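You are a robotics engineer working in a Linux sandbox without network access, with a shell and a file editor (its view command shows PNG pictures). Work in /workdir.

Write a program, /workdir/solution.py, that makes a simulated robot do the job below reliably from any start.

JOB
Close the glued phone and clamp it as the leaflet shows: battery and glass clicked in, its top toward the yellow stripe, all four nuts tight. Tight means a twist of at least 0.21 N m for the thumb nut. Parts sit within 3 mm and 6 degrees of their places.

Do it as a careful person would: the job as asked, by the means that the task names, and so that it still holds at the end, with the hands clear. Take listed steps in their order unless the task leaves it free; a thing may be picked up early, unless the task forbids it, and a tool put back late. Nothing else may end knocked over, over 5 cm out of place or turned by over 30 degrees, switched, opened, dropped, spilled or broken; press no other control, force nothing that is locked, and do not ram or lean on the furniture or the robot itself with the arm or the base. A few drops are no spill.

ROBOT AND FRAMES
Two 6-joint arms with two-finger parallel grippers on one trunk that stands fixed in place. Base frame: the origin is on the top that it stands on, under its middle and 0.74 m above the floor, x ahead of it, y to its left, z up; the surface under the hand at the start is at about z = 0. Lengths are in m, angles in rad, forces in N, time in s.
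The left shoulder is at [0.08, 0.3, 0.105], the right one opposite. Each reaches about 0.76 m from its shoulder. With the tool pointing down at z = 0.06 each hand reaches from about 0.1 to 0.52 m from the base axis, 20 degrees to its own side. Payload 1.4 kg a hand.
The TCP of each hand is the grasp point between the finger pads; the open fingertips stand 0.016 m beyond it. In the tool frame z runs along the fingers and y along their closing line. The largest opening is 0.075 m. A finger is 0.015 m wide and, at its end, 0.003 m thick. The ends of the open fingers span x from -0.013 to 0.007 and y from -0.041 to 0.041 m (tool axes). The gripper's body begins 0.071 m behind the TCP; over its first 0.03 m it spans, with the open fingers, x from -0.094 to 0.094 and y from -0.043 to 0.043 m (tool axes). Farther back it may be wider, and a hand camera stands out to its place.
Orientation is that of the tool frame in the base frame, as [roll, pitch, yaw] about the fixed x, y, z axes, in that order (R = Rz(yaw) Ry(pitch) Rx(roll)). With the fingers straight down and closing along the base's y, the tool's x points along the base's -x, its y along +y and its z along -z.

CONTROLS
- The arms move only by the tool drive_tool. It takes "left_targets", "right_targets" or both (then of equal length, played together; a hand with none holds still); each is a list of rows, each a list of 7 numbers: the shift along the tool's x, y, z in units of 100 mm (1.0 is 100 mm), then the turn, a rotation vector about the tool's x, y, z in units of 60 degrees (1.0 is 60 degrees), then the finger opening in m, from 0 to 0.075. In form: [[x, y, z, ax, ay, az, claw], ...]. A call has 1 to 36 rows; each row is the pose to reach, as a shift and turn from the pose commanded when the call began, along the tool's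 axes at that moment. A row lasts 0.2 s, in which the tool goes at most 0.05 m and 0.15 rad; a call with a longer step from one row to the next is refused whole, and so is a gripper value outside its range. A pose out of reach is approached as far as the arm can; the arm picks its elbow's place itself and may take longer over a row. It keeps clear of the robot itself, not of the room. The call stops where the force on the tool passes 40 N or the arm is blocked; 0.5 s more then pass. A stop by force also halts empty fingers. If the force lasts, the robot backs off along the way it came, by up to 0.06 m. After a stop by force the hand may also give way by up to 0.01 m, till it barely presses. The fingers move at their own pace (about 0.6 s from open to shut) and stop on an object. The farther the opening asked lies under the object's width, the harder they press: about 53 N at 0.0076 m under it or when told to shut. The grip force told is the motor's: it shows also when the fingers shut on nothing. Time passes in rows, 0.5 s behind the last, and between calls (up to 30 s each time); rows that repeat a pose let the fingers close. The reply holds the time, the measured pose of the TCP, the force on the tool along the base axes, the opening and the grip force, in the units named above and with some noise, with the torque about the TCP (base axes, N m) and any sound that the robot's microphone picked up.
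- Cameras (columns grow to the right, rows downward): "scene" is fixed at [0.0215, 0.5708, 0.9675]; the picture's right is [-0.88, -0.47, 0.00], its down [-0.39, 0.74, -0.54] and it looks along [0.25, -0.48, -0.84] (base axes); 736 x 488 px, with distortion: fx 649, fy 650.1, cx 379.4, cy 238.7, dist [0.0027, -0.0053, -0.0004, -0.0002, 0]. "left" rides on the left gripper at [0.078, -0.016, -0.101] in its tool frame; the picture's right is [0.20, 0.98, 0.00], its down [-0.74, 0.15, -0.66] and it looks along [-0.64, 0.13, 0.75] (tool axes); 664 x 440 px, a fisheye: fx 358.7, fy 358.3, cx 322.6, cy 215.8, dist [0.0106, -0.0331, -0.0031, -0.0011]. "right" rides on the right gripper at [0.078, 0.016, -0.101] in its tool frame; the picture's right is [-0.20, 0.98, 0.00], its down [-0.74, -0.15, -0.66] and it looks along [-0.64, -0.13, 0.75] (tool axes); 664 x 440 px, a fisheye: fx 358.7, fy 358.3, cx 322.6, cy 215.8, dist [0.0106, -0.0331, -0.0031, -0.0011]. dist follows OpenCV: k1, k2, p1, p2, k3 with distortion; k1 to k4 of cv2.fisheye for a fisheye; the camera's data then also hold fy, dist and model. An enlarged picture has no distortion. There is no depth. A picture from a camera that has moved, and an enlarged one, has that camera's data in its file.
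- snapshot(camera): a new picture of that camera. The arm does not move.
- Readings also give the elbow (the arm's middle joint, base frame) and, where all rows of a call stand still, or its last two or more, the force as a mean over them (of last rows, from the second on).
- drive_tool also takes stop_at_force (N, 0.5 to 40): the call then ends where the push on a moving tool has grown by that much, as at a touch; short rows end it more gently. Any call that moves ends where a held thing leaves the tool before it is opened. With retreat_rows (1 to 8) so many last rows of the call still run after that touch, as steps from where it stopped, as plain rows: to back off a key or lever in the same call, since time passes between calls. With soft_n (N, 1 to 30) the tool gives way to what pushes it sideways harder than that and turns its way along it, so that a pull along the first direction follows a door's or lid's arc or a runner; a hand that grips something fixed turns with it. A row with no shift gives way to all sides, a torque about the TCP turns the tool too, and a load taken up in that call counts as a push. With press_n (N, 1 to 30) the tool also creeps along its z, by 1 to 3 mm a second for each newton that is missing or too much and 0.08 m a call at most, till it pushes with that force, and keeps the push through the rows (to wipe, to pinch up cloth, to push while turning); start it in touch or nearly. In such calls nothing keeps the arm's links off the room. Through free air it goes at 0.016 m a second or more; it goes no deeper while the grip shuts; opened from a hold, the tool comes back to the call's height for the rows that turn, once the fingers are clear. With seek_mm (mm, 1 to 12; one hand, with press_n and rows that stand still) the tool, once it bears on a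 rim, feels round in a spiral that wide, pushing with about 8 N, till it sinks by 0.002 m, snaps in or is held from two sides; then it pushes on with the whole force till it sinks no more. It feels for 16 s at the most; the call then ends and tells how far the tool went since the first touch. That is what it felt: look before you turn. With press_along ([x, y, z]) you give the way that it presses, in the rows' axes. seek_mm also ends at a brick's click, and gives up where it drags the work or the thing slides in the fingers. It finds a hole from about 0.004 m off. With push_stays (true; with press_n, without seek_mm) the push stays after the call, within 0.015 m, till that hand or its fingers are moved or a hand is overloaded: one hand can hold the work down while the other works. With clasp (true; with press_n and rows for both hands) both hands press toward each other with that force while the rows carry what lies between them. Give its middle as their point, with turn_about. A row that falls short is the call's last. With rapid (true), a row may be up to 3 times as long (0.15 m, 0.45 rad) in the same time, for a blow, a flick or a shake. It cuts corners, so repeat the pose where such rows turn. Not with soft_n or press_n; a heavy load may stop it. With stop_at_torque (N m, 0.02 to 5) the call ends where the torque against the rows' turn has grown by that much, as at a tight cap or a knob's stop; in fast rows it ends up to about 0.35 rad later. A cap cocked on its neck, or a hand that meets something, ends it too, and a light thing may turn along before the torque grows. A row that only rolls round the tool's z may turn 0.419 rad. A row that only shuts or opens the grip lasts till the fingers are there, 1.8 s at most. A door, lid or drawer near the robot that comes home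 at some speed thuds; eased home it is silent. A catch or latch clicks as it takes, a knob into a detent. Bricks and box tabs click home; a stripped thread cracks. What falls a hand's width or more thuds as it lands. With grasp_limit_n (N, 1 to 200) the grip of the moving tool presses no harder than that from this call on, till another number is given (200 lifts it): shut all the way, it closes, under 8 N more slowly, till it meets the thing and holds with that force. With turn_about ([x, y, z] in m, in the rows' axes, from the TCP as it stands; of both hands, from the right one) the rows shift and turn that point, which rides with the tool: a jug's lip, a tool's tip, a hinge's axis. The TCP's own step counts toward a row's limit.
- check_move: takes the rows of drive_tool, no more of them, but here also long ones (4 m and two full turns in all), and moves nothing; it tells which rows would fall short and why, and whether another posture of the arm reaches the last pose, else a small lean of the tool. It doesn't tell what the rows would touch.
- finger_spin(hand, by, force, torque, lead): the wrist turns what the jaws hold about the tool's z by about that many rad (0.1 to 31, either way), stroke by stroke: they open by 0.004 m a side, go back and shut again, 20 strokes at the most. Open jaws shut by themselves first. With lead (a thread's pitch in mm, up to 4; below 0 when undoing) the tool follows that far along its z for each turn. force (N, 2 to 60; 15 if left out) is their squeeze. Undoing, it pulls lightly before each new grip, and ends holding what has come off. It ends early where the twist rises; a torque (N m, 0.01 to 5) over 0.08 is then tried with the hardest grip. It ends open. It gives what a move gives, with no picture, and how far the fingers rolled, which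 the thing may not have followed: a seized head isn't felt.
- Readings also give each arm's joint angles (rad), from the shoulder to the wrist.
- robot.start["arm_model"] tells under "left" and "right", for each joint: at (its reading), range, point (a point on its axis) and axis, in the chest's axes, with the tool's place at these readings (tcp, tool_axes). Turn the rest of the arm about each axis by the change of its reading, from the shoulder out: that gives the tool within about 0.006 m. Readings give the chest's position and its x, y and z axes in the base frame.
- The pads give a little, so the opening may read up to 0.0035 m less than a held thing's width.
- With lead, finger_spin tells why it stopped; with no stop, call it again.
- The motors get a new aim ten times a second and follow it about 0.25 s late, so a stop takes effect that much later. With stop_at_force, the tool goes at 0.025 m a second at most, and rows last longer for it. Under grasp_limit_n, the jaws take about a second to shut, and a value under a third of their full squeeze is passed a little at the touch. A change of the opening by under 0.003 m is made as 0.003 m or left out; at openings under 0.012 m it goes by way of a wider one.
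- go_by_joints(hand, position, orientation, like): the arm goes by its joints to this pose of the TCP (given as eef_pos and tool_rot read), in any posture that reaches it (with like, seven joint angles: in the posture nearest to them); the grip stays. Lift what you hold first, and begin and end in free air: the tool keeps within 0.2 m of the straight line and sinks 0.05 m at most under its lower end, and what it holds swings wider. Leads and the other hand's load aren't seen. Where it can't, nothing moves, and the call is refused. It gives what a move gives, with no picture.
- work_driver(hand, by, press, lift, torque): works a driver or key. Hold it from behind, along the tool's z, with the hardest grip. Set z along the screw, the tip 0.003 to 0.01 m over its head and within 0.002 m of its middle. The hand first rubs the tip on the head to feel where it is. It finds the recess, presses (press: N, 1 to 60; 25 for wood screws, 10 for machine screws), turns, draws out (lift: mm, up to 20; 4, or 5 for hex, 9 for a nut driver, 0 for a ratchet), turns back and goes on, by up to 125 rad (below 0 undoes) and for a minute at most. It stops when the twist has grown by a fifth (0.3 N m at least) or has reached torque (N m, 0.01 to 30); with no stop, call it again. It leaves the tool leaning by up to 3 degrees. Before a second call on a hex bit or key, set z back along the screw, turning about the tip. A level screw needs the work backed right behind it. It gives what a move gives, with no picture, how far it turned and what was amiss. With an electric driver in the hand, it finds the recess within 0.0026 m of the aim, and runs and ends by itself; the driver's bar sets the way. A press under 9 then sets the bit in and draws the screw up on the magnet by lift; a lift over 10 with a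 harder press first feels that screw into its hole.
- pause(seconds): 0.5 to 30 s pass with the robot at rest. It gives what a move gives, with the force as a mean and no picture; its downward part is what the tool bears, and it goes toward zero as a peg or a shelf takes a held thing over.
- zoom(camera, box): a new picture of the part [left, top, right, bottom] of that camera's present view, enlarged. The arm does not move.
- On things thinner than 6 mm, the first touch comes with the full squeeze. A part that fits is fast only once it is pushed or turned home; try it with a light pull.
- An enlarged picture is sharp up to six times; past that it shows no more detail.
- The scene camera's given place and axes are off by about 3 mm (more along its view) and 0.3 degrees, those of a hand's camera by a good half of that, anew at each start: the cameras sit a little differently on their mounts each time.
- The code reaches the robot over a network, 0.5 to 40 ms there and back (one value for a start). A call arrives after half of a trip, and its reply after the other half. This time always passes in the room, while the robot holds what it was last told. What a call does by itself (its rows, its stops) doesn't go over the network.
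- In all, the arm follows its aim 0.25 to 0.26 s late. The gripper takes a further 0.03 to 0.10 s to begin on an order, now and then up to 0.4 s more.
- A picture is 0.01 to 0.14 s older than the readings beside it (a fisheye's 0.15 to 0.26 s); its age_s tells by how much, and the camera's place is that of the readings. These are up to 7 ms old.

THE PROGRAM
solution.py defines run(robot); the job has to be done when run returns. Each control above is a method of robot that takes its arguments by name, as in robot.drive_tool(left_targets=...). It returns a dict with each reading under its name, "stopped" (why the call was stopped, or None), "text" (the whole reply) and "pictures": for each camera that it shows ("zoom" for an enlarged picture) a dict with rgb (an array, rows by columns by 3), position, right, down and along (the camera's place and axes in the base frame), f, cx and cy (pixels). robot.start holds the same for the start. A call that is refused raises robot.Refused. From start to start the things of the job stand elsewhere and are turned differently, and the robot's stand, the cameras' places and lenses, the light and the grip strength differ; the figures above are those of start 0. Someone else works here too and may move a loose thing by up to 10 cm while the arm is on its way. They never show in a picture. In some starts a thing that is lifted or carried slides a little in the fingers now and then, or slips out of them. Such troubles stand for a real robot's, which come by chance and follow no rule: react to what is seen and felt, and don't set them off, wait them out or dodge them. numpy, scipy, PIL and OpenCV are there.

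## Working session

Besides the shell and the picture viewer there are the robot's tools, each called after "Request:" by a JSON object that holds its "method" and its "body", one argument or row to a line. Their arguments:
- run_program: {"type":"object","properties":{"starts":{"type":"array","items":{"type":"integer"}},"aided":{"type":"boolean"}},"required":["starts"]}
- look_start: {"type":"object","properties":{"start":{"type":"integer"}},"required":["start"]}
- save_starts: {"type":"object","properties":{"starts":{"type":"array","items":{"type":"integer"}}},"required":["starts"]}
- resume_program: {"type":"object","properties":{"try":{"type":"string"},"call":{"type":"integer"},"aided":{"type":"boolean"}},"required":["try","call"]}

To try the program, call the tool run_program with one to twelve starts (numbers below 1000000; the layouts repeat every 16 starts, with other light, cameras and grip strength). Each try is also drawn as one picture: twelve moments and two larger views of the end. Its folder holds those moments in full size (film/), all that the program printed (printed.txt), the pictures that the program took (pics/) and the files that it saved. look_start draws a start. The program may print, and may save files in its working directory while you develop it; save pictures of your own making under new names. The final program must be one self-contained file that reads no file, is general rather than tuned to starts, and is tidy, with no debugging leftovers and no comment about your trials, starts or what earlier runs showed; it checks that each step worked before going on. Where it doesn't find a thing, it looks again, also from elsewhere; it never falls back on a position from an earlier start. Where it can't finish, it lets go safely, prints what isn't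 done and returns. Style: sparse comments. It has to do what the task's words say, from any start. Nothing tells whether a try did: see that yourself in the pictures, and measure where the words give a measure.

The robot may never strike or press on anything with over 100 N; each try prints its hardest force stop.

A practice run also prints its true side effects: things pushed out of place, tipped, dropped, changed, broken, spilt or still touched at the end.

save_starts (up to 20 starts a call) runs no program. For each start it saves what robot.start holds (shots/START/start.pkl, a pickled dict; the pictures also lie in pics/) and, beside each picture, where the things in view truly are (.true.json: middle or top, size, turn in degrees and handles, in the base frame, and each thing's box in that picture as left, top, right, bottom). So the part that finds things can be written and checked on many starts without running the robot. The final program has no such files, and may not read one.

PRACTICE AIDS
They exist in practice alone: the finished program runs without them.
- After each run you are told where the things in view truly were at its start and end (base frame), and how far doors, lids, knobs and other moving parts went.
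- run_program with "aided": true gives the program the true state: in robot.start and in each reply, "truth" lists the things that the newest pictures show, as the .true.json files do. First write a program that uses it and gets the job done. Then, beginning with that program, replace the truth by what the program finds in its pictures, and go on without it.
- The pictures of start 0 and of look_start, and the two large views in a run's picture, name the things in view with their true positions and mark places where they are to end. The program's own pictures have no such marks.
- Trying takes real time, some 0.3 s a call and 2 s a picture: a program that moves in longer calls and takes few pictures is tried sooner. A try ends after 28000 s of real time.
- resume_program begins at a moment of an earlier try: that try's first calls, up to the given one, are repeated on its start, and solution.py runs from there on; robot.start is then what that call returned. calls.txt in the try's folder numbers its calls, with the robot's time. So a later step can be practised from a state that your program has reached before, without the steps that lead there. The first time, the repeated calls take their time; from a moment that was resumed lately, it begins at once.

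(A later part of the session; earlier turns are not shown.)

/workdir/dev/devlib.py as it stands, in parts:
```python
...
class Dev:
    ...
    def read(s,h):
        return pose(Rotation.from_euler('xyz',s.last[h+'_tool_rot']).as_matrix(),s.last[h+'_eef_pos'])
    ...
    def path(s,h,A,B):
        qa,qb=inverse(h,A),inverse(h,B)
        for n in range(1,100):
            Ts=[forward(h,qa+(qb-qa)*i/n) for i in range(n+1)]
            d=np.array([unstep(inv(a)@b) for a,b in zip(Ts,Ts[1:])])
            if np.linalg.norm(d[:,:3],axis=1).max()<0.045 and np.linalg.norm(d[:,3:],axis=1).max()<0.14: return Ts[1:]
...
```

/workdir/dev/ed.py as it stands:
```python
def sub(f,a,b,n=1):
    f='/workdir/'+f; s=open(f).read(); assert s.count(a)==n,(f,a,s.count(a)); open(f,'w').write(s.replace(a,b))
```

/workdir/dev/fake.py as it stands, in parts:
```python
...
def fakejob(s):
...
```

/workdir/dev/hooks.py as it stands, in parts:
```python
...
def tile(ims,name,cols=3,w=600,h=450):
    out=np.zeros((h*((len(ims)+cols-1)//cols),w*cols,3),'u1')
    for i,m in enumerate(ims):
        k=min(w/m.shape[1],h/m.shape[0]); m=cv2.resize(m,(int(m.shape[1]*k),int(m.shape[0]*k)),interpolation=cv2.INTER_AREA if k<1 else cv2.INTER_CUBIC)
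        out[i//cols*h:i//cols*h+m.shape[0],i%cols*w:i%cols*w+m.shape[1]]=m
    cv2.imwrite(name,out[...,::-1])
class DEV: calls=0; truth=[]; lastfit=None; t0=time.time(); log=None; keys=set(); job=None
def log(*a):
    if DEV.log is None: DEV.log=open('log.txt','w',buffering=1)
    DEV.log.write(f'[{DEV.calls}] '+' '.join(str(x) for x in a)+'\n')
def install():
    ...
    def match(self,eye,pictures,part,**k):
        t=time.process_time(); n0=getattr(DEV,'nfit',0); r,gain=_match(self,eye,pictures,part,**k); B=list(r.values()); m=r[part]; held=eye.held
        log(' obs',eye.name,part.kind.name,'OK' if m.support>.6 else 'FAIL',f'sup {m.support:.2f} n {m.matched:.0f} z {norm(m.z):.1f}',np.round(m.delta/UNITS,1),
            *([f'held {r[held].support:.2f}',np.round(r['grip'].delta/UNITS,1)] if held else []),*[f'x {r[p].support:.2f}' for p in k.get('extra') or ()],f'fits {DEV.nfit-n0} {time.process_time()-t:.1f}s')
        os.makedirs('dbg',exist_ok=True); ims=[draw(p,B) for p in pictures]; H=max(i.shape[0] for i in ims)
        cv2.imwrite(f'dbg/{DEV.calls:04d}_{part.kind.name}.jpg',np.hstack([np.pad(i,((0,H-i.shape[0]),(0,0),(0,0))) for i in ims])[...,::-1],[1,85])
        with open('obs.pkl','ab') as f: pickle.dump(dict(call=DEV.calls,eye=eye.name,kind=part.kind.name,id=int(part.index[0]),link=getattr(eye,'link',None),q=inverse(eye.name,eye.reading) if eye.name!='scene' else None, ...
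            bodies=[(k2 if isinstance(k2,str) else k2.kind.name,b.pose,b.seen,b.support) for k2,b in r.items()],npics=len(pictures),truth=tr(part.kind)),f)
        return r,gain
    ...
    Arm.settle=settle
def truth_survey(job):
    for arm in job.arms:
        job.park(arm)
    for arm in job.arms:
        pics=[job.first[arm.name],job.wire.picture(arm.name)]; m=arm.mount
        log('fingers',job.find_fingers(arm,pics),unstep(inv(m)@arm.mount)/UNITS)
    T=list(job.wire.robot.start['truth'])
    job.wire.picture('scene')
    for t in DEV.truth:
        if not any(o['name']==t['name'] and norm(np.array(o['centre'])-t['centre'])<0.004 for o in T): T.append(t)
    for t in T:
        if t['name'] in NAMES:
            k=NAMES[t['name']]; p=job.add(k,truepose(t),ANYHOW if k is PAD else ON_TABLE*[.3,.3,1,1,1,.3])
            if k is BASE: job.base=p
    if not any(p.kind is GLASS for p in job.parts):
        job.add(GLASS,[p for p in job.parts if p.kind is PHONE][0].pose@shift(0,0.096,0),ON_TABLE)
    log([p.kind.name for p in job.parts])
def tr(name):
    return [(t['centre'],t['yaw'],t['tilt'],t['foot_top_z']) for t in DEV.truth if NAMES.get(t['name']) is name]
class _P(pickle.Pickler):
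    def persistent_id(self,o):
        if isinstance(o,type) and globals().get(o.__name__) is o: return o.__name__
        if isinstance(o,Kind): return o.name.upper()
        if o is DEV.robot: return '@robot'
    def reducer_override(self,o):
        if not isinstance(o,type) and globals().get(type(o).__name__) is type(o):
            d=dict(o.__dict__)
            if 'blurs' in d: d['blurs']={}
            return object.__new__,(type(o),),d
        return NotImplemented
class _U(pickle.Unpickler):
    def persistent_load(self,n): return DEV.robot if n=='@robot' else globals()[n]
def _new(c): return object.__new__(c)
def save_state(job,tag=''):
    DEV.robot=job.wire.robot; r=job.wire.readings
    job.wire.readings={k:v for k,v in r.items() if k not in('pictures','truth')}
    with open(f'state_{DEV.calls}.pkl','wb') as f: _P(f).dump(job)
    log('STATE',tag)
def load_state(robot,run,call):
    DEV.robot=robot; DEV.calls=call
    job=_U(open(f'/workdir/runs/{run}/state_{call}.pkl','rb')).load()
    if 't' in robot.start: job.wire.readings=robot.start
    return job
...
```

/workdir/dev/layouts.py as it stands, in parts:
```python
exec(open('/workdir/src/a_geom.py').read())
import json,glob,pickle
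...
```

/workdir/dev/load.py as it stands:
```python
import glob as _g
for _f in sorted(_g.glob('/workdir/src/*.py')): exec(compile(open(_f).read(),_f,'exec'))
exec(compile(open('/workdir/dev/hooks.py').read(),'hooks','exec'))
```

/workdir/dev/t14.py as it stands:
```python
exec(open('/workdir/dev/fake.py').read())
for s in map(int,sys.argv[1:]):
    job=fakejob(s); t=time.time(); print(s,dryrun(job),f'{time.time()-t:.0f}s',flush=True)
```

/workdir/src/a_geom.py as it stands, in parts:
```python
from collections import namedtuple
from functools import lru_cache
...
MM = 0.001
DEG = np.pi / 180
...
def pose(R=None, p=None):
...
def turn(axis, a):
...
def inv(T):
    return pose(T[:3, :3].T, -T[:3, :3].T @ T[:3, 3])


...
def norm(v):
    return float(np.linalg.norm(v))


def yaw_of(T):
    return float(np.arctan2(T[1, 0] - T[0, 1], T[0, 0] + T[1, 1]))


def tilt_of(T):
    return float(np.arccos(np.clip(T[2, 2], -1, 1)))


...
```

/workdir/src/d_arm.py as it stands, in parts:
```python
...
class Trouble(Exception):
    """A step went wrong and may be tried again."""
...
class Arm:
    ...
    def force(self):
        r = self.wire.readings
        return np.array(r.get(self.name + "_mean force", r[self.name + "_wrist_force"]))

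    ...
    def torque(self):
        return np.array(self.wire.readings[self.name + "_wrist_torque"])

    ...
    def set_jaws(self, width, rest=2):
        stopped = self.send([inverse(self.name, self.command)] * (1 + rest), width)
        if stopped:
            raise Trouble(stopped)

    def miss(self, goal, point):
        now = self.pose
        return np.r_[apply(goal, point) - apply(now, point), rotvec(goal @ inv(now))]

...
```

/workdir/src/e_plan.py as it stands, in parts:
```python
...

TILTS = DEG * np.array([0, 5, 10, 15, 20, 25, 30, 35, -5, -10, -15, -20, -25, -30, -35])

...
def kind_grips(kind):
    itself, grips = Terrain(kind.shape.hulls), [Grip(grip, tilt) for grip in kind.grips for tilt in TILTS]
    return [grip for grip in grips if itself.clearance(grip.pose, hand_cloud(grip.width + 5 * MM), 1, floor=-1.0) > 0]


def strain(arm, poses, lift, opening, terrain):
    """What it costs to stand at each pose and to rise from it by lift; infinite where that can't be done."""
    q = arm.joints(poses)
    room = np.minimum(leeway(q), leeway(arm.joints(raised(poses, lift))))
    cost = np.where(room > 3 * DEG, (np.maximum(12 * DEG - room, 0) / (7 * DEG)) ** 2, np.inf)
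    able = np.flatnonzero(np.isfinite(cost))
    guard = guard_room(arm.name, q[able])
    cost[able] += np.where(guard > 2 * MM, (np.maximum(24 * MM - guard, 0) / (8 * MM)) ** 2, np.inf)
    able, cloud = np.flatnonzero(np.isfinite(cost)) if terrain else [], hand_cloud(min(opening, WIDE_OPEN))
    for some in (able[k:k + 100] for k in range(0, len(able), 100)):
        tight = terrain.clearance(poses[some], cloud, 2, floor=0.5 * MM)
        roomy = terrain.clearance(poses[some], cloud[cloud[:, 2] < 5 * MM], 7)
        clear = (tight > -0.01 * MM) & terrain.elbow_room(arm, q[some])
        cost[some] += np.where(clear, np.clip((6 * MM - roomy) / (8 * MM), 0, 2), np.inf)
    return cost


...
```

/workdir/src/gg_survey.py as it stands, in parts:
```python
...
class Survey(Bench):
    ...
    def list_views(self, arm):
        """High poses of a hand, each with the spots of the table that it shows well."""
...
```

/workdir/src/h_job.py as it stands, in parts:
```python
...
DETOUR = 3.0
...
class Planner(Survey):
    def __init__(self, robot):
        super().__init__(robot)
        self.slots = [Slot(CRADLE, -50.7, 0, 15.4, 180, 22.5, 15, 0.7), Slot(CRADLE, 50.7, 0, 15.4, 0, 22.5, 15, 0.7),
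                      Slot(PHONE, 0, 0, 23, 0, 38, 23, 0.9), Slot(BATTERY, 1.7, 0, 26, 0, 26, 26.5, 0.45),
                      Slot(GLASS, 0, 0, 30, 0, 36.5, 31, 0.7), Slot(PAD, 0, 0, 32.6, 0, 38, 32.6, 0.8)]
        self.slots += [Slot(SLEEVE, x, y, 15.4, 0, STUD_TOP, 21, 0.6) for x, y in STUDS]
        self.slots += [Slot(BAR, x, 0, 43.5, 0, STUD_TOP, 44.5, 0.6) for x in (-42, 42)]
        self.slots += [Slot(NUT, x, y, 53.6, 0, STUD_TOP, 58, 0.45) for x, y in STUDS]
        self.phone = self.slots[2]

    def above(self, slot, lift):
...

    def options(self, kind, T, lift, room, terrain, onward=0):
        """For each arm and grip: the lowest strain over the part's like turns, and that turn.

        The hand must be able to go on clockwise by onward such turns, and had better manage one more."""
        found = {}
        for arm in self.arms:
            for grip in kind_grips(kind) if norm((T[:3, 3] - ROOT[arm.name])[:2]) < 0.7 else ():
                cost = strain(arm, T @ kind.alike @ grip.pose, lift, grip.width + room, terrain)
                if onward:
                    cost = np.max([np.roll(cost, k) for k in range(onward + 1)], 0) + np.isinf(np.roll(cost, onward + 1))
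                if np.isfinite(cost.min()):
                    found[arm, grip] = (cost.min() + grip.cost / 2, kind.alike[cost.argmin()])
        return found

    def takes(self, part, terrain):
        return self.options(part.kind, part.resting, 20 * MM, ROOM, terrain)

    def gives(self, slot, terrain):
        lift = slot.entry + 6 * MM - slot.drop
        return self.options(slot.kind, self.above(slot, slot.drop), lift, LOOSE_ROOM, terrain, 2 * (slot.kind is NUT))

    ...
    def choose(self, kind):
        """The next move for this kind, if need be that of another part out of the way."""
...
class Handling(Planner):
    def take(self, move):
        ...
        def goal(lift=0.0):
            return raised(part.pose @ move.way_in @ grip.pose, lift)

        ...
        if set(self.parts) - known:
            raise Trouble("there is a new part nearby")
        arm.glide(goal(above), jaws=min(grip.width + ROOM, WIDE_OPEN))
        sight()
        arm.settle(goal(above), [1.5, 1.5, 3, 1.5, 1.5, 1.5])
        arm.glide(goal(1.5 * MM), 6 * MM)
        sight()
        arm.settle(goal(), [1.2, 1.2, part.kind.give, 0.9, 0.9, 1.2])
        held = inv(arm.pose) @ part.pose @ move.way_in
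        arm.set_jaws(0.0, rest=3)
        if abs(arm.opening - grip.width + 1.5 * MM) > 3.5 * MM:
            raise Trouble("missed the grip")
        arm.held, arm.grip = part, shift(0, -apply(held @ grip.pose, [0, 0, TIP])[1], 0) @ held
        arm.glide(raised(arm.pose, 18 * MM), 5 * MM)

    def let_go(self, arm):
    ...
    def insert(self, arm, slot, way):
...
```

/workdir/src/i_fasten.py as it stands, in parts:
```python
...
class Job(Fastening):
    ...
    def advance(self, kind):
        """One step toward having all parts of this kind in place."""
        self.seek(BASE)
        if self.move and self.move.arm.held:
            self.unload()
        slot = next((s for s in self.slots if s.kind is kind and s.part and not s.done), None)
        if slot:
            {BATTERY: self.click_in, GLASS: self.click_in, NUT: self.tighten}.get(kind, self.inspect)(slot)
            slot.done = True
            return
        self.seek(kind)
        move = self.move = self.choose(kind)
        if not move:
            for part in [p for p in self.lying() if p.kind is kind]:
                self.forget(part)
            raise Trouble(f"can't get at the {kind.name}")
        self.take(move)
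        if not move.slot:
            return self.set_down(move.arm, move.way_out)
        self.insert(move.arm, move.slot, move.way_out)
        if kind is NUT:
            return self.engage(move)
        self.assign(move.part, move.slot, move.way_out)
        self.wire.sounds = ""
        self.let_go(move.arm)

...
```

```bash
cd /workdir; python3 - <<'EOF'
exec(open('dev/ed.py').read())
sub('src/e_plan.py','-25, -30, -35])','-25, -30, -35, -40])')
sub('src/e_plan.py','guard > 2 * MM','guard > -8 * MM')
sub('src/a_geom.py','from collections import namedtuple','from collections import Counter, namedtuple')
sub('src/h_job.py','''        self.phone = self.slots[2]
''','''        self.phone, self.failed = self.slots[2], Counter()
''')
sub('src/h_job.py','''    def options(self, kind, T, lift, room, terrain, onward=0):
        """For each arm and grip: the lowest strain over the part's like turns, and that turn.

        The hand must be able to go on clockwise by onward such turns, and had better manage one more."""
        found = {}
''','''    def options(self, target, T, lift, room, terrain, onward=0):
        """For each arm and grip: the lowest strain at a part or slot over its like turns, and that turn.

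        The hand must be able to go on clockwise by onward such turns, and had better manage one more."""
        kind, found = target.kind, {}
''')
sub('src/h_job.py','''                    found[arm, grip] = (cost.min() + grip.cost / 2, kind.alike[cost.argmin()])''',
'''                    extra = grip.cost / 2 + DETOUR * self.failed[target, arm, grip]
                    found[arm, grip] = (cost.min() + extra, kind.alike[cost.argmin()])''')
sub('src/h_job.py','self.options(part.kind, part.resting','self.options(part, part.resting')
sub('src/h_job.py','self.options(slot.kind, self.above','self.options(slot, self.above')
sub('src/h_job.py','''        held = inv(arm.pose) @ part.pose @ move.way_in
        arm.set_jaws(0.0, rest=3)
        if abs(arm.opening - grip.width + 1.5 * MM) > 3.5 * MM:
            raise Trouble("missed the grip")
''','''        held = inv(arm.pose) @ part.pose @ move.way_in
        if norm(arm.miss(goal(), (0, 0, TIP))[:3]) < 4 * MM:
            arm.set_jaws(0.0, rest=3)
        if abs(arm.opening - grip.width + 1.5 * MM) > 3.5 * MM:
            self.failed[part, arm, grip] += 1
            raise Trouble("missed the grip")
''')
sub('src/i_fasten.py','''        self.insert(move.arm, move.slot, move.way_out)
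''','''        self.failed[move.slot, move.arm, move.grip] += 1
        self.insert(move.arm, move.slot, move.way_out)
''')
s=open('dev/hooks.py').read()
a=s.index('def truth_survey'); b=s.index('def tr(name)')
s=s[:a]+'''    def short(a):
        if isinstance(a,Move): return f'<{a.part.kind.name} {a.arm.name} tilt {a.grip.tilt/DEG:.0f} w {a.grip.width*1000:.0f} cost {a.cost:.1f} at {(a.part.pose[:3,3]*1000).round()} -> '+(f'slot {DEV.job.slots.index(a.slot)}>' if a.slot else f'table {(a.way_out[:2,3]*1000).round()}>')
        if isinstance(a,Slot): return f'slot{DEV.job.slots.index(a)}:{a.kind.name}'
        if isinstance(a,Part): return f'{a.kind.name}@{(a.pose[:3,3]*1000).round()}/{yaw_of(a.pose)/DEG:.0f}/{tilt_of(a.pose)/DEG:.0f}'
        if isinstance(a,Grip): return f'tilt{a.tilt/DEG:.0f}'
        if hasattr(a,'name'): return a.name
        if isinstance(a,np.ndarray): return str((a[:3,3]*1000).round()) if a.shape==(4,4) else str(a.round(2)) if a.size<8 else '..'
        if isinstance(a,(list,tuple)): return ','.join(map(short,a)) if len(a)<4 else '..'
        if isinstance(a,float): return f'{a:.4g}'
        return '' if callable(a) else str(a)[:40]
    def wrapm(c,n,pre=True,post=False):
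        f=getattr(c,n)
        def g(self,*a,**k):
            if pre: log(n.upper(),*map(short,a))
            r=f(self,*a,**k)
            if post and (r is not None or post==2): log(' =',n,short(r),*([] if pre else ['|',*map(short,a[:3])]))
            return r
        setattr(c,n,g)
    for n in 'take set_down insert click_in press engage tighten unload recover retire forget calibrate vacate'.split(): wrapm(Job,n)
    for n in 'confirm offset find_fingers inspect stroke'.split(): wrapm(Job,n,False,True)
    wrapm(Job,'see_seat',False,2); wrapm(Job,'travel')
    _init=Trouble.__init__
    def tinit(self,*a): _init(self,*a); log('TROUBLE',type(self).__name__,*a,'in',sys._getframe(1).f_code.co_name,sys._getframe(2).f_code.co_name)
    Trouble.__init__=tinit
    _send=Arm.send
    def send(self,*a,**k):
        r=_send(self,*a,**k); f=[sys._getframe(i).f_code.co_name for i in range(1,5)]
        if f[0]=='press' or 'twist' in f: log('  push' if f[0]=='press' else '  twist',self.force.round(1),self.torque.round(2),f'open {self.opening*1000:.1f} j6 {self.link[5]/DEG:.0f} z {self.pose[2,3]*1000:.1f}',self.wire.sounds)
        return r
    Arm.send=send
    _adv=Job.advance
    def advance(self,kind):
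        if DEV.save: save_state(self,kind.name)
        _adv(self,kind)
    Job.advance=advance
    _jinit=Job.__init__
    def jinit(self,robot): DEV.job=self; _jinit(self,robot)
    Job.__init__=jinit
def devrun(robot,resume=None):
    install()
    try:
        if resume:
            job=DEV.job=load_state(robot,*resume); real=Job.__new__; globals()['Job']=lambda r: job
        run(robot)
    except Exception:
        log('CRASH',traceback.format_exc()); raise
    finally:
        log('END t',DEV.job.wire.readings['t'],'real',round(time.time()-DEV.t0),'cpu',round(time.process_time()))
'''+s[b:]
s=s.replace("keys=set(); job=None","keys=set(); job=None; save=True")
s=s.replace("""        if o is DEV.robot: return '@robot'
    def reducer_override(self,o):
""","""        if o is DEV.robot: return '@robot'
        if isinstance(o,Grip):
            for k in KINDS[1:]:
                if o in kind_grips(k): return f'@grip {k.name.upper()} {kind_grips(k).index(o)}'
    def reducer_override(self,o):
        if isinstance(o,Move): return Move,tuple(o)
""")
s=s.replace("""    def persistent_load(self,n): return DEV.robot if n=='@robot' else globals()[n]""","""    def persistent_load(self,n):
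        if n.startswith('@grip'): return kind_grips(globals()[n.split()[1]])[int(n.split()[2])]
        return DEV.robot if n=='@robot' else globals()[n]""")
s=s.replace("""            if 'blurs' in d: d['blurs']={}
""","""            if 'blurs' in d: d['blurs']={}; d['rgb']=None
""")
s=s.replace("""        cv2.imwrite(f'dbg/{DEV.calls:04d}_{part.kind.name}.jpg',""","""        if sys._getframe(1).f_code.co_name!='attempt' or m.support>.5: cv2.imwrite(f'dbg/{DEV.calls:04d}_{part.kind.name}.jpg',""")
s=s.replace("log(' obs',eye.name,","log(' obs',sys._getframe(1).f_code.co_name,eye.name,")
s=s.replace("f'sup {m.support:.2f} n","f'sup {m.support:.2f} sh {m.shown:.2f} n")
s=s.replace("""    log('STATE',tag)""","""    job.wire.readings=r; log('STATE',tag)""")
open('dev/hooks.py','w').write(s)
EOF
cat > solution.py <<'EOF'
exec(open('/workdir/dev/load.py').read())
_run=run
def run(robot):
    globals()['run']=_run; devrun(robot)
EOF
OMP_NUM_THREADS=1 python3 dev/t14.py 13 10 15; cat > /tmp/x.py <<'EOF'
exec(open('/workdir/dev/fake.py').read())
os.chdir('/tmp'); job=fakejob(3); job.list_views(job.arms[0]); job.move=job.choose(CRADLE); job.failed[job.slots[0],job.move.arm,job.move.grip]+=1
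save_state(job); j=_U(open('state_0.pkl','rb')).load(); print(j.move.grip is job.move.grip,j.failed,os.path.getsize('state_0.pkl'))
EOF
python3 /tmp/x.py; df -h /workdir | tail -1; du -sh runs
```

```text
13 >crar-40/13.6 barr10/1.1 nutl0/0.0[175 234@0] nutl0/0.0[189 225@-5] nutr0/0.0[90 244@-5] nutr5/0.2[124 214@-5] 3s
10 >crar25/4.7 slel-30/5.8 nutl0/0.0[110 230@0] nutr0/0.0[105 234@0] nutl5/0.1[155 214@-5] nutl15/2.9[110 150@-25] 4s
15 >crar0/3.3 phol15/1.5 >glal0/3.6 slel30/2.9 >barl0/4.3 nutr0/0.0[205 234@0] nutr0/0.0[214 214@0] nutl15/0.7[84 155@-29] >nutl-40/10.3 nutr15/0.7[94 140@-25] 4s
/dev/vda        252G  3.9G   78G   5% /
2.3G	runsTraceback (most recent call last):
  File "/tmp/x.py", line 3, in <module>
    save_state(job); j=_U(open('state_0.pkl','rb')).load(); print(j.move.grip is job.move.grip,j.failed,os.path.getsize('state_0.pkl'))
    ~~~~~~~~~~^^^^^
  File "hooks", line 129, in save_state
AttributeError: Can't get local object 'fakejob.<locals>.<lambda>'
```

```bash
cd /workdir; sed -i 's/^save_state(job)/del job.wire.picture; save_state(job)/' /tmp/x.py; python3 /tmp/x.py
```

```text
Traceback (most recent call last):
  File "/tmp/x.py", line 3, in <module>
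    del job.wire.picture; save_state(job); j=_U(open('state_0.pkl','rb')).load(); print(j.move.grip is job.move.grip,j.failed,os.path.getsize('state_0.pkl'))
                                             ~~~~~~~~~~~~~~~~~~~~~~~~~~~~~~~~~^^
TypeError: object.__new__(Counter) is not safe, use Counter.__new__()
```

Request:
{"method": "run_program", "body": {
  "starts": [32,35],
  "aided": true
}}

```text
start 32: the program ran to its end; ended at 1740 s after 1411 calls; force stops 0; side effects: none; picture: runs/020_start32/film.png
truly, at the start (base frame, m): clamp base middle [0.376, 0.03, 0.03], turned -90.0 degrees; end cradle middle [0.496, 0.082, 0.011], turned 13.0 degrees; end cradle middle [0.222, 0.094, 0.011], turned -105.0 degrees; stop sleeve middle [0.36, 0.38, 0.014], turned 50.0 degrees; stop sleeve middle [0.472, 0.464, 0.014], turned 61.0 degrees; stop sleeve middle [0.255, -0.178, 0.014], turned -89.0 degrees; stop sleeve middle [0.178, -0.176, 0.014], turned 157.0 degrees; clamp bar middle [0.601, 0.401, 0.005], turned -67.0 degrees; clamp bar middle [0.368, -0.428, 0.005], turned -69.0 degrees; glued phone middle [0.408, 0.26, 0.016], turned -88.0 degrees; pressure pad middle [0.516, -0.329, 0.013], turned -178.0 degrees; thumb nut middle [0.201, 0.297, 0.008], turned 78.0 degrees; thumb nut middle [0.152, -0.008, 0.008], turned 117.0 degrees; thumb nut middle [0.484, -0.071, 0.008], turned -132.0 degrees; thumb nut middle [0.259, -0.104, 0.008], turned -29.0 degrees; slim battery pack middle [0.396, -0.199, 0.014], turned -92.0 degrees
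truly, at the end (base frame, m): clamp base middle [0.376, 0.03, 0.03], turned -90.0 degrees; end cradle middle [0.375, 0.081, 0.027], turned 90.0 degrees; end cradle middle [0.375, -0.021, 0.027], turned -90.0 degrees; stop sleeve middle [0.321, 0.072, 0.03], turned -101.0 degrees; stop sleeve middle [0.431, 0.073, 0.03], turned 47.0 degrees; stop sleeve middle [0.322, -0.013, 0.03], turned -90.0 degrees; stop sleeve middle [0.431, -0.011, 0.03], turned 82.0 degrees; clamp bar middle [0.375, 0.072, 0.049], turned -90.0 degrees; clamp bar middle [0.377, -0.012, 0.049], turned -90.0 degrees; glued phone middle [0.376, 0.029, 0.028], turned -90.0 degrees; pressure pad middle [0.376, 0.03, 0.047], turned -90.0 degrees; thumb nut middle [0.431, 0.072, 0.061], turned -11.0 degrees; thumb nut middle [0.321, -0.012, 0.061], turned 34.0 degrees; thumb nut middle [0.431, -0.012, 0.061], turned -137.0 degrees; thumb nut middle [0.321, 0.072, 0.061], turned 174.0 degrees; front glass middle [0.376, 0.029, 0.032], turned -90.0 degrees

start 35: the program ran to its end; ended at 448 s after 401 calls; force stops 0; side effects: none; picture: runs/020_start35/film.png
truly, at the start (base frame, m): clamp base middle [0.409, 0.011, 0.03], turned 7.0 degrees; end cradle middle [0.203, 0.437, 0.011], turned -5.0 degrees; end cradle middle [0.253, 0.177, 0.011], turned 122.0 degrees; stop sleeve middle [0.365, 0.43, 0.014], turned 147.0 degrees; stop sleeve middle [0.456, 0.427, 0.014], turned -115.0 degrees; stop sleeve middle [0.292, -0.407, 0.014], turned 81.0 degrees; stop sleeve middle [0.226, -0.308, 0.014], turned 48.0 degrees; clamp bar middle [0.297, 0.558, 0.005], turned 155.0 degrees; clamp bar middle [0.167, -0.179, 0.005], turned -41.0 degrees; glued phone middle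 [0.384, 0.262, 0.016], turned -92.0 degrees; pressure pad middle [0.429, -0.412, 0.013], turned -113.0 degrees; thumb nut middle [0.264, -0.081, 0.008], turned -87.0 degrees; thumb nut middle [0.433, 0.127, 0.008], turned 129.0 degrees; thumb nut middle [0.201, 0.099, 0.008], turned 176.0 degrees; thumb nut middle [0.279, -0.331, 0.008], turned 35.0 degrees; slim battery pack middle [0.4, -0.234, 0.014], turned -81.0 degrees
truly, at the end (base frame, m): clamp base middle [0.409, 0.011, 0.03], turned 7.0 degrees; end cradle middle [0.359, 0.005, 0.027], turned -174.0 degrees; end cradle middle [0.459, 0.016, 0.027], turned 6.0 degrees; stop sleeve middle [0.365, 0.43, 0.014], turned 147.0 degrees; stop sleeve middle [0.292, -0.407, 0.014], turned 81.0 degrees; stop sleeve middle [0.226, -0.308, 0.014], turned 48.0 degrees; clamp bar middle [0.297, 0.558, 0.005], turned 155.0 degrees; clamp bar middle [0.167, -0.179, 0.005], turned -41.0 degrees; glued phone middle [0.408, 0.011, 0.028], turned 6.0 degrees; pressure pad middle [0.429, -0.412, 0.013], turned -113.0 degrees; thumb nut middle [0.433, 0.127, 0.008], turned 129.0 degrees; thumb nut middle [0.201, 0.099, 0.008], turned 176.0 degrees; thumb nut middle [0.279, -0.331, 0.008], turned 35.0 degrees; slim battery pack middle [0.406, 0.01, 0.028], turned -174.0 degrees; front glass middle [0.48, 0.26, 0.014], turned -92.0 degrees; glass board middle [0.432, 0.261, 0.006], turned -92.0 degrees
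```

View /workdir/runs/020_start32/film.png

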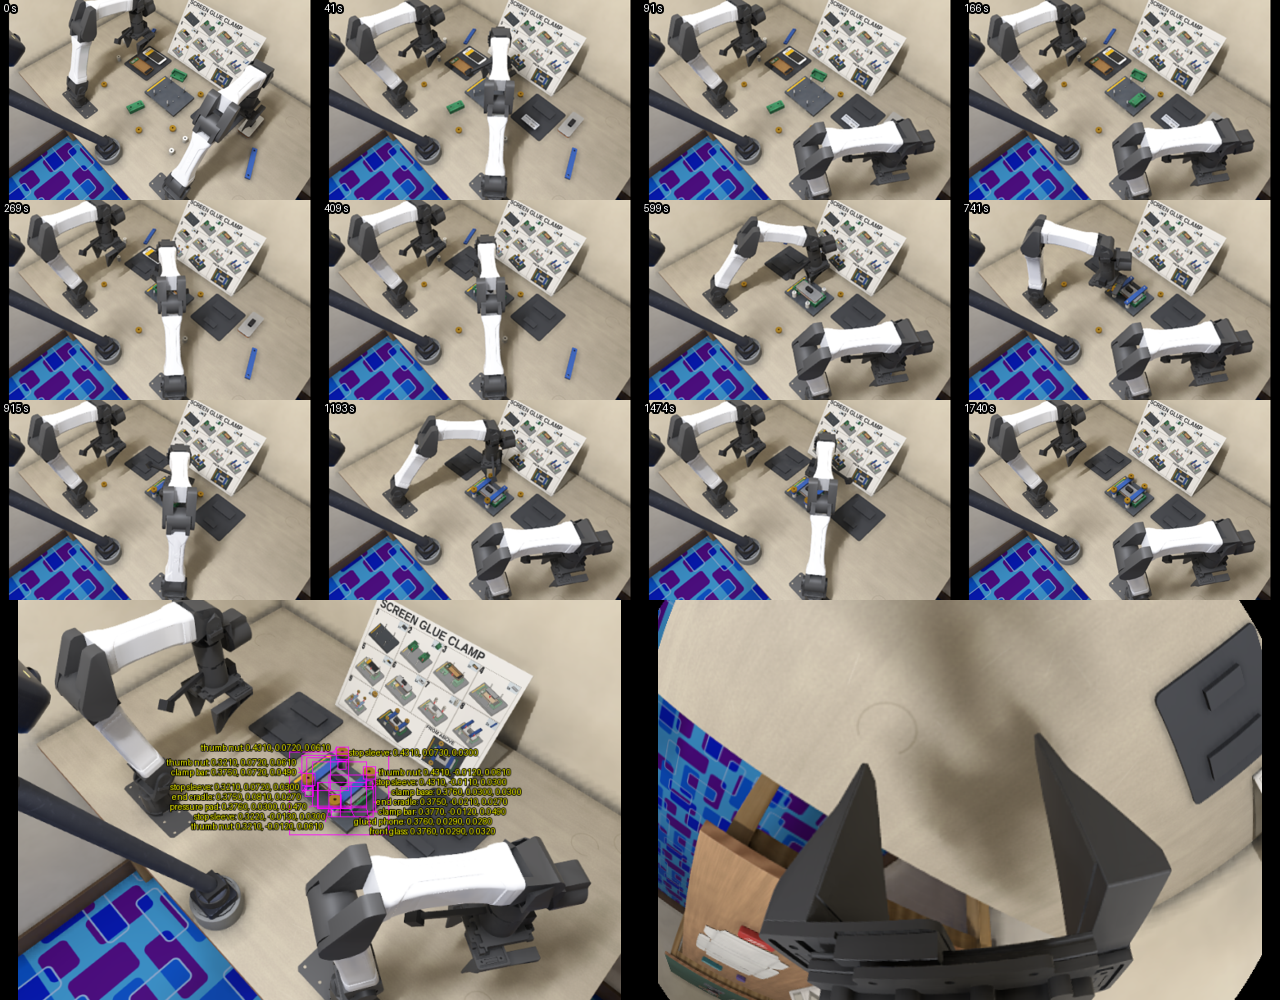

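```bash
cd /workdir; for s in 32 35; do echo == $s; grep -E "TROUBLE|STOP|CRASH|END|FORGET|NEWKEYS|TEXT|The phone|Stopped" runs/020_start$s/log.txt | cut -c1-200 | head -50; done; cat runs/020_start32/printed.txt | tail -5
```

```text
== 32
[2] NEWKEYS {'t': 3.3, 'left_eef_pos': [0.2387, 0.3013, 0.1493], 'left_tool_rot': [3.138, -0.012, -3.136], 'left_wrist_force': [0.9, -0.2, 0.5], 'left_wrist_torque': [-0.02, 0.01, 0.04], 'left_opening
[3] NEWKEYS {'left_mean force': [1.49, -0.37, 0.72], 'right_mean force': [-0.24, 0.18, -0.07]}
[285] NEWKEYS {'heard': 'snap'}
[285] TEXT heard: snap
[338] TEXT heard: snap
[1309] NEWKEYS {'stopped in row 8 (right hand)': 'the torque grew by the amount asked; the commanded pose is now the measured one'}
[1309] STOP stopped in row 8 (right hand): the torque grew by the amount asked; the commanded pose is now the measured one
[1309] TEXT stopped in row 8 (right hand): the torque grew by the amount asked; the commanded pose is now the measured one
[1408] The phone is closed and clamped.
[1411] END t 1740.2 real 3252 cpu 132
== 35
[2] NEWKEYS {'t': 3.3, 'left_eef_pos': [0.2372, 0.3015, 0.1501], 'left_tool_rot': [3.136, -0.014, -3.141], 'left_wrist_force': [1.6, -0.3, 0.9], 'left_wrist_torque': [-0.01, 0.0, -0.02], 'left_opening
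[3] NEWKEYS {'left_mean force': [1.26, -0.47, 0.7], 'right_mean force': [0.12, 0.14, 0.15]}
[319] NEWKEYS {'stops so far': 1, 'stopped in row 4 (right hand)': 'the arm was blocked (hand on something outside); the commanded pose is now the measured one'}
[319] STOP stopped in row 4 (right hand): the arm was blocked (hand on something outside); the commanded pose is now the measured one
[319] TEXT stopped in row 4 (right hand): the arm was blocked (hand on something outside); the commanded pose is now the measured one
[333] TROUBLE Trouble the battery doesn't sit right in inspect g
[337] FORGET battery@[400.  13.  24.]/7/1
[337] TROUBLE Trouble can't get at the battery in advance advance
[342] FORGET battery@[403.   8.  21.]/-172/5
[342] TROUBLE Trouble can't get at the battery in advance advance
[347] FORGET battery@[403.   8.  21.]/-172/5
[347] TROUBLE Trouble can't get at the battery in advance advance
[352] FORGET battery@[403.   8.  21.]/-172/5
[352] TROUBLE Trouble can't get at the battery in advance advance
[357] FORGET battery@[403.   8.  21.]/-172/5
[357] TROUBLE Trouble can't get at the battery in advance advance
[362] FORGET battery@[403.   8.  20.]/-172/5
[362] TROUBLE Trouble can't get at the battery in advance advance
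[367] FORGET battery@[403.   8.  21.]/-172/5
[367] TROUBLE Trouble can't get at the battery in advance advance
[372] FORGET battery@[403.   8.  20.]/-172/5
[372] TROUBLE Trouble can't get at the battery in advance advance
[377] FORGET battery@[403.   9.  21.]/-172/5
[377] TROUBLE Trouble can't get at the battery in advance advance
[382] FORGET battery@[403.   8.  21.]/-172/5
[382] TROUBLE Trouble can't get at the battery in advance advance
[387] FORGET battery@[403.   8.  20.]/-172/5
[387] TROUBLE Trouble can't get at the battery in advance advance
[392] FORGET battery@[403.   8.  20.]/-172/5
[392] TROUBLE Trouble can't get at the battery in advance advance
[397] FORGET battery@[403.   9.  20.]/-172/5
[397] TROUBLE Trouble can't get at the battery in advance advance
[398] TROUBLE Stuck can't get at the battery in persist assemble
[398] Stopped: can't get at the battery. Not done: battery, glass, pad, sleeve, sleeve, sleeve, sleeve, bar, bar, nut, nut, nut, nut
[401] END t 448.1 real 701 cpu 62
```

```bash
cd /workdir; awk -F'[][]' '$2>=262 && $2<=337' runs/020_start35/log.txt | cut -c1-190 | grep -v "obs look right base OK.*x 0\.[0-9]* fits" | head -90
```

```text
[264]  settle 5 [ 2.   1.2  2.6  0.3 -0.9 -0.2] -> [ 0.6  0.4  1.7 -0.  -0.4 -0.3]
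[271]  settle 5 [-1.3  0.4  1.7  0.1 -1.2 -0.3] -> [-1.2 -1.2 -2.4 -0.4 -1.2 -0.1]
[278]  settle 5 [-1.2 -1.1 -2.4 -0.4 -1.2 -0.1] -> [-0.4 -0.5  0.1 -0.2 -1.4 -0.3]
[281]  settle 1 [ 0.3 -0.1  1.  -0.  -1.6 -0.3] -> [ 0.1  0.1  1.7  0.1 -1.5  0. ]
[284]  settle 1 [-0.9 -0.2  1.   0.1 -1.3 -0. ] -> [-0.3  0.6  1.3  0.3 -1.4  0.4]
[292]  settle 5 [-0.5  1.3  1.1  0.1 -0.2  0. ] -> [ 0.2 -0.1  0.9  0.1 -0.2 -0. ]
[294]  settle 0 [ 0.4 -0.3  0.7 -0.  -0.2  0. ] -> [ 0.4 -0.3  0.7 -0.  -0.2  0. ]
[296]  = offset [-0.33  0.24 -0.11  0.09 -0.03  0.05] | right slot3:battery [0. 0. 0.]
[299] STATE battery
[299] CLICK_IN slot3:battery
[301]  = see_seat [-0.84 -0.09 -0.39  0.06  0.03 -0.24] | right slot3:battery [1.  1.  0.3 0.2 0.2 1. ]
[301]  = inspect -0.000386 | slot3:battery
[301] PRESS slot3:battery 0
[301] TRAVEL right [404.  14.  76.] 0.013
[304]  obs look right base OK sup 0.97 sh 0.45 n 201 z 2.3 [ 1.2 -0.2  2.4  0.3 -0.1  0. ] fits 1 0.1s
[306]  obs look right base OK sup 0.95 sh 0.46 n 201 z 1.1 [ 0.6 -0.2 -0.2  0.1  0.  -0.1] fits 1 0.1s
[309]  settle 3 [ 0.3 -0.4  2.2  0.2 -0.1 -0.1] -> [ 0.4 -0.2  1.1 -0.1 -0.1  0.4]
[311]   push [0.6 1.1 5.6] [-0.02  0.07  0.  ] open 12.9 j6 -107 z 44.0 
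[312]   push [-0.2 -0.3 10. ] [-0.1   0.06 -0.02] open 12.9 j6 -107 z 42.8 
[313]   push [ 1.1  1.  16.9] [-0.11  0.07  0.03] open 12.9 j6 -107 z 41.9 
[314]   push [-0.   0.6 19.8] [-0.06  0.09  0.06] open 12.9 j6 -107 z 40.9 
[315]   push [ 0.3  0.2 21.5] [-0.06 -0.03  0.01] open 12.9 j6 -107 z 39.3 
[316]   push [ 1.   0.8 26.5] [-0.14  0.04  0.02] open 12.9 j6 -107 z 38.0 
[317]   push [ 0.3 -0.  27.4] [-0.08 -0.03  0.  ] open 12.9 j6 -107 z 33.6 
[318]   push [ 1.2  1.2 32. ] [-0.06  0.02  0.05] open 12.9 j6 -107 z 32.8 
[319] NEWKEYS {'stops so far': 1, 'stopped in row 4 (right hand)': 'the arm was blocked (hand on something outside); the commanded pose is now the measured one'}
[319] STOP stopped in row 4 (right hand): the arm was blocked (hand on something outside); the commanded pose is now the measured one
[319] TEXT stopped in row 4 (right hand): the arm was blocked (hand on something outside); the commanded pose is now the measured one
[319]   push [ 1.2 -0.4  3.1] [-0.05  0.    0.  ] open 12.9 j6 -107 z 44.5 
[320]   push [-0.7 -1.1  1.2] [-0.03 -0.04  0.03] open 12.9 j6 -107 z 47.1 
[324]  = see_seat [-4.56 -0.37 -1.2  -0.05  0.1  -0.79] | right slot3:battery [1.  1.  0.3 0.2 0.2 1. ]
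[326]  = see_seat [-4.84  0.16 -2.36 -0.38  1.61  0.01] | right slot3:battery [3 3 3 4 4 4]
[326] TRAVEL left [400.  14. 100.] 0.075
[331]  obs look left base OK sup 0.94 sh 0.68 n 281 z 1.8 [-1.7  0.5  0.1  0.2  0.1 -0.1] x 0.97 fits 1 0.2s
[331]  = see_seat [-4.45 -1.36 -2.34 -0.37  1.6  -0.31] | left slot3:battery [1.  1.  0.3 0.2 0.2 1. ]
[333]  obs look left base OK sup 0.96 sh 0.68 n 290 z 0.4 [-0.  0.  0.  0. -0.  0.] x 0.98 fits 1 0.1s
[333]  = see_seat [-4.53 -1.31 -2.45 -0.12  1.31 -0.28] | left slot3:battery [3 3 3 4 4 4]
[333] VACATE slot3:battery
[333] TROUBLE Trouble the battery doesn't sit right in inspect g
[333] RECOVER
[337] STATE battery
[337] FORGET battery@[400.  13.  24.]/7/1
[337] TROUBLE Trouble can't get at the battery in advance advance
[337] RECOVER
```

```bash
cd /workdir; grep -E "STATE|TAKE|CLICK|TIGHTEN" runs/020_start32/log.txt | grep -v STATE | cut -c1-120; awk -F'[][]' '$2>=1255 && $2<=1345' runs/020_start32/log.txt | grep -v " obs " | cut -c1-170 | head -70
```

```text
[87] TAKE <cradle right tilt 0 w 8 cost 0.0 at [226.  92.   1.] -> slot 1>
[137] TAKE <cradle left tilt 20 w 8 cost 1.2 at [499.  75.  -1.] -> slot 0>
[170] TAKE <phone left tilt 5 w 58 cost 0.1 at [412. 254.  12.] -> slot 2>
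[196] TAKE <battery right tilt 5 w 34 cost 0.1 at [ 395. -206.   12.] -> slot 3>
[272] CLICK_IN slot3:battery
[290] TAKE <glass left tilt 5 w 58 cost 0.2 at [508. 255.  11.] -> slot 4>
[325] CLICK_IN slot4:glass
[343] TAKE <pad right tilt 5 w 18 cost 0.2 at [ 514. -338.   -1.] -> slot 5>
[386] TAKE <sleeve right tilt 0 w 20 cost 0.0 at [ 253. -183.    0.] -> slot 8>
[418] TAKE <sleeve left tilt 0 w 20 cost 0.0 at [365. 375.   0.] -> slot 6>
[449] TAKE <sleeve right tilt -5 w 20 cost 0.2 at [ 176. -181.   -0.] -> slot 7>
[531] TAKE <sleeve left tilt 10 w 20 cost 0.3 at [478. 458.  -0.] -> slot 9>
[566] TAKE <bar right tilt 5 w 20 cost 0.7 at [ 363. -435.   -1.] -> slot 11>
[624] TAKE <bar left tilt 25 w 20 cost 2.9 at [606. 394.  -0.] -> slot 10>
[669] TAKE <nut left tilt 0 w 27 cost 0.0 at [ 259. -108.   -0.] -> slot 12>
[704] TIGHTEN slot12:nut
[785] TAKE <nut right tilt 0 w 27 cost 0.0 at [152. -11.   0.] -> slot 14>
[827] TIGHTEN slot14:nut
[913] TAKE <nut left tilt 10 w 27 cost 0.3 at [205. 294.   0.] -> slot 15>
[971] TIGHTEN slot15:nut
[1103] TAKE <nut right tilt 10 w 27 cost 0.3 at [485. -77.  -1.] -> slot 13>
[1147] TIGHTEN slot13:nut
[1325] TIGHTEN slot12:nut
[1345] TIGHTEN slot13:nut
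[1369] TIGHTEN slot14:nut
[1387] TIGHTEN slot15:nut
[1255]   twist [0.5 0.5 2. ] [-0.05  0.08  0.07] open 26.6 j6 49 z 77.7 
[1255]  = stroke 1.39,0 | right tilt10 slot13:nut
[1257]   twist [-2.2 -2.  -0.7] [-0.02 -0.02  0.  ] open 38.5 j6 -67 z 77.2 
[1259]  = see_seat [ 0.24 -0.07  2.02 -0.07 -0.07 14.19] | right slot13:nut [0.4 0.4 0.7 0.3 0.3 8. ]
[1259]  settle 0 [ 0.5 -0.9 -1.1  0.1 -0.1 -0.1] -> [ 0.5 -0.9 -1.1  0.1 -0.1 -0.1]
[1261]   twist [-1.6 -1.3  0.5] [ 0.18 -0.08  0.05] open 25.2 j6 49 z 77.2 
[1261]  = stroke 1.39,0 | right tilt10 slot13:nut
[1263]   twist [-0.1 -0.   0.1] [-0.05 -0.02  0.02] open 38.1 j6 -67 z 77.8 
[1265]  = see_seat [ 0.25 -0.05  1.76 -0.03 -0.02 13.8 ] | right slot13:nut [0.4 0.4 0.7 0.3 0.3 8. ]
[1266]  settle 1 [-0.4 -1.3 -2.  -0.1  0.1  0. ] -> [ 0.5  0.4 -0.3  0.4 -0.2 -0.6]
[1268]   twist [-0.2 -0.1  0.5] [ 0.07 -0.05  0.05] open 26.6 j6 49 z 75.8 
[1268]  = stroke 1.39,0 | right tilt10 slot13:nut
[1270]   twist [-1.6 -1.5 -0.5] [-0.03 -0.04 -0.04] open 38.5 j6 -67 z 78.9 
[1272]  = see_seat [ 0.25 -0.01  1.3  -0.06 -0.02 12.17] | right slot13:nut [0.4 0.4 0.7 0.3 0.3 8. ]
[1278]  settle 6 [-1.1 -1.4 -3.8 -0.2  0.4 -0. ] -> [-0.1 -0.2 -0.5  0.4 -0.2  0.1]
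[1280]   twist [ 1.  -0.1  1.1] [ 0.32 -0.07  0.07] open 26.6 j6 49 z 75.3 
[1280]  = stroke 1.39,0 | right tilt10 slot13:nut
[1282]   twist [-3.7 -3.1 -1.1] [-0.03 -0.02 -0.05] open 38.5 j6 -67 z 77.9 
[1284]  = see_seat [ 0.19 -0.    0.95 -0.06 -0.06 13.63] | right slot13:nut [0.4 0.4 0.7 0.3 0.3 8. ]
[1289]  settle 5 [ 0.2 -0.3 -3.3 -0.  -0.1  0.2] -> [-0.7 -0.8 -0.4  0.3  0.1  0.5]
[1291]   twist [-3.4 -2.7 -0.8] [ 0.2  -0.17  0.04] open 25.2 j6 49 z 75.0 
[1291]  = stroke 1.39,0 | right tilt10 slot13:nut
[1293]   twist [-2.  -1.2 -0.4] [-0.01  0.   -0.02] open 38.1 j6 -68 z 76.7 
[1295]  = see_seat [ 0.23 -0.1   0.69 -0.01 -0.04 13.42] | right slot13:nut [0.4 0.4 0.7 0.3 0.3 8. ]
[1296]  settle 1 [ 0.6 -1.2 -2.1 -0.  -0.1 -0.1] -> [ 0.2 -0.1  1.2  0.9 -0.3 -0.2]
[1298]   twist [-1.2 -1.7 -0.4] [ 0.34 -0.09  0.01] open 26.6 j6 49 z 73.6 
[1298]  = stroke 1.39,0 | right tilt10 slot13:nut
[1300]   twist [-4.  -3.2 -1.7] [-0.03 -0.04 -0.01] open 38.5 j6 -68 z 77.5 
[1302]  = see_seat [ 0.28 -0.03  0.36 -0.05 -0.02 13.21] | right slot13:nut [0.4 0.4 0.7 0.3 0.3 8. ]
[1307]  settle 5 [-0.1 -0.8 -3.3  0.2 -0.1 -0.1] -> [-0.9 -0.5 -1.   0.4  0.2 -0.3]
[1309] NEWKEYS {'stopped in row 8 (right hand)': 'the torque grew by the amount asked; the commanded pose is now the measured one'}
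[1309] STOP stopped in row 8 (right hand): the torque grew by the amount asked; the commanded pose is now the measured one
[1309] TEXT stopped in row 8 (right hand): the torque grew by the amount asked; the commanded pose is now the measured one
[1309]   twist [-1.8  0.  -0.3] [-0.05 -0.15 -0.07] open 25.2 j6 -2 z 74.9 
[1309]  = stroke 2.316,0 | right tilt10 slot13:nut
[1311]   twist [-2.4 -1.8 -0.6] [-0.03 -0.02 -0.02] open 38.1 j6 -68 z 76.0 
[1313]  = see_seat [ -0.02  -0.14   0.16  -0.08   0.04 -10.68] | right slot13:nut [0.4 0.4 0.7 0.3 0.3 8. ]
[1316]  settle 3 [-0.6  0.1 -2.4 -0.2  0.1 -0.6] -> [-1.1 -1.  -0.4 -0.5  0.2  0.7]
[1318]   twist [4.4 2.7 2.7] [-0.1   0.32  0.14] open 26.6 j6 -66 z 73.8 
[1319]   twist [0.4 0.9 0.6] [ 0.06 -0.02  0.07] open 25.2 j6 -46 z 72.5 
[1320]   twist [2.7 2.  0.2] [0.01 0.08 0.49] open 24.8 j6 -29 z 73.8 
[1320]  = stroke 2.742,0.44 | right tilt10 slot13:nut
[1325]  = see_seat [ 0.09 -0.05  0.01  0.03  0.03  6.5 ] | right slot13:nut [1.  1.  0.3 0.2 0.2 1. ]
[1325]  = inspect 5.292e-06 | slot13:nut
[1325] STATE nut
[1325] TIGHTEN slot12:nut
[1325] TRAVEL left [322.  67. 100.] 0.075
[1330]  = see_seat [ 0.08 -0.19 -0.34 -0.01  0.01  6.27] | left slot12:nut [1.  1.  0.3 0.2 0.2 1. ]
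[1330]  = inspect -0.0003359 | slot12:nut
[1330] TRAVEL left [323.  68.  98.] 0.0383
[1334]  settle 1 [-1.9 -1.1 -1.6 -0.4  0.4  0.1] -> [ 1.  -0.7  1.7 -0.2 -0.4  0.8]
[1337]  = see_seat [ -0.17  -0.31  -0.08   0.01  -0.09 -13.18] | left slot12:nut [0.4 0.4 0.7 0.3 0.3 8. ]
[1338]  settle 1 [-0.4 -0.4  1.9 -0.   0.  -0.3] -> [ 0.3 -0.2  0.8  0.3  0.1  0.2]
[1340]   twist [-2.3  0.9 -0. ] [0.12 0.19 0.49] open 26.3 j6 -82 z 72.0 
[1340]  = stroke 2.378,0.45 | left tilt0 slot12:nut
[1345]  = see_seat [-0.22  0.12 -0.24  0.01 -0.   14.83] | left slot12:nut [1.  1.  0.3 0.2 0.2 1. ]
[1345]  = inspect -0.0002358 | slot12:nut
[1345] STATE nut
[1345] TIGHTEN slot13:nut
[1345] TRAVEL right [432. -18. 100.] 0.075
```

```bash
cd /workdir; ls runs/020_start35/dbg | awk -F_ '$1>=292 && $1<=337' | tr '\n' ' '; cat > /tmp/x.py <<'EOF'
exec(open('/workdir/dev/load.py').read())
d='/workdir/runs/020_start35/dbg/'
tile([cv2.imread(d+f)[...,::-1] for f in ['0296_base.jpg','0301_base.jpg','0326_base.jpg','0333_base.jpg']],'/tmp/a.png',1,1300,420)
EOF
python3 /tmp/x.py
```

```text
0294_base.jpg 0296_base.jpg 0301_base.jpg 0304_base.jpg 0306_base.jpg 0324_base.jpg 0326_base.jpg 0331_base.jpg 0333_base.jpg 
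```

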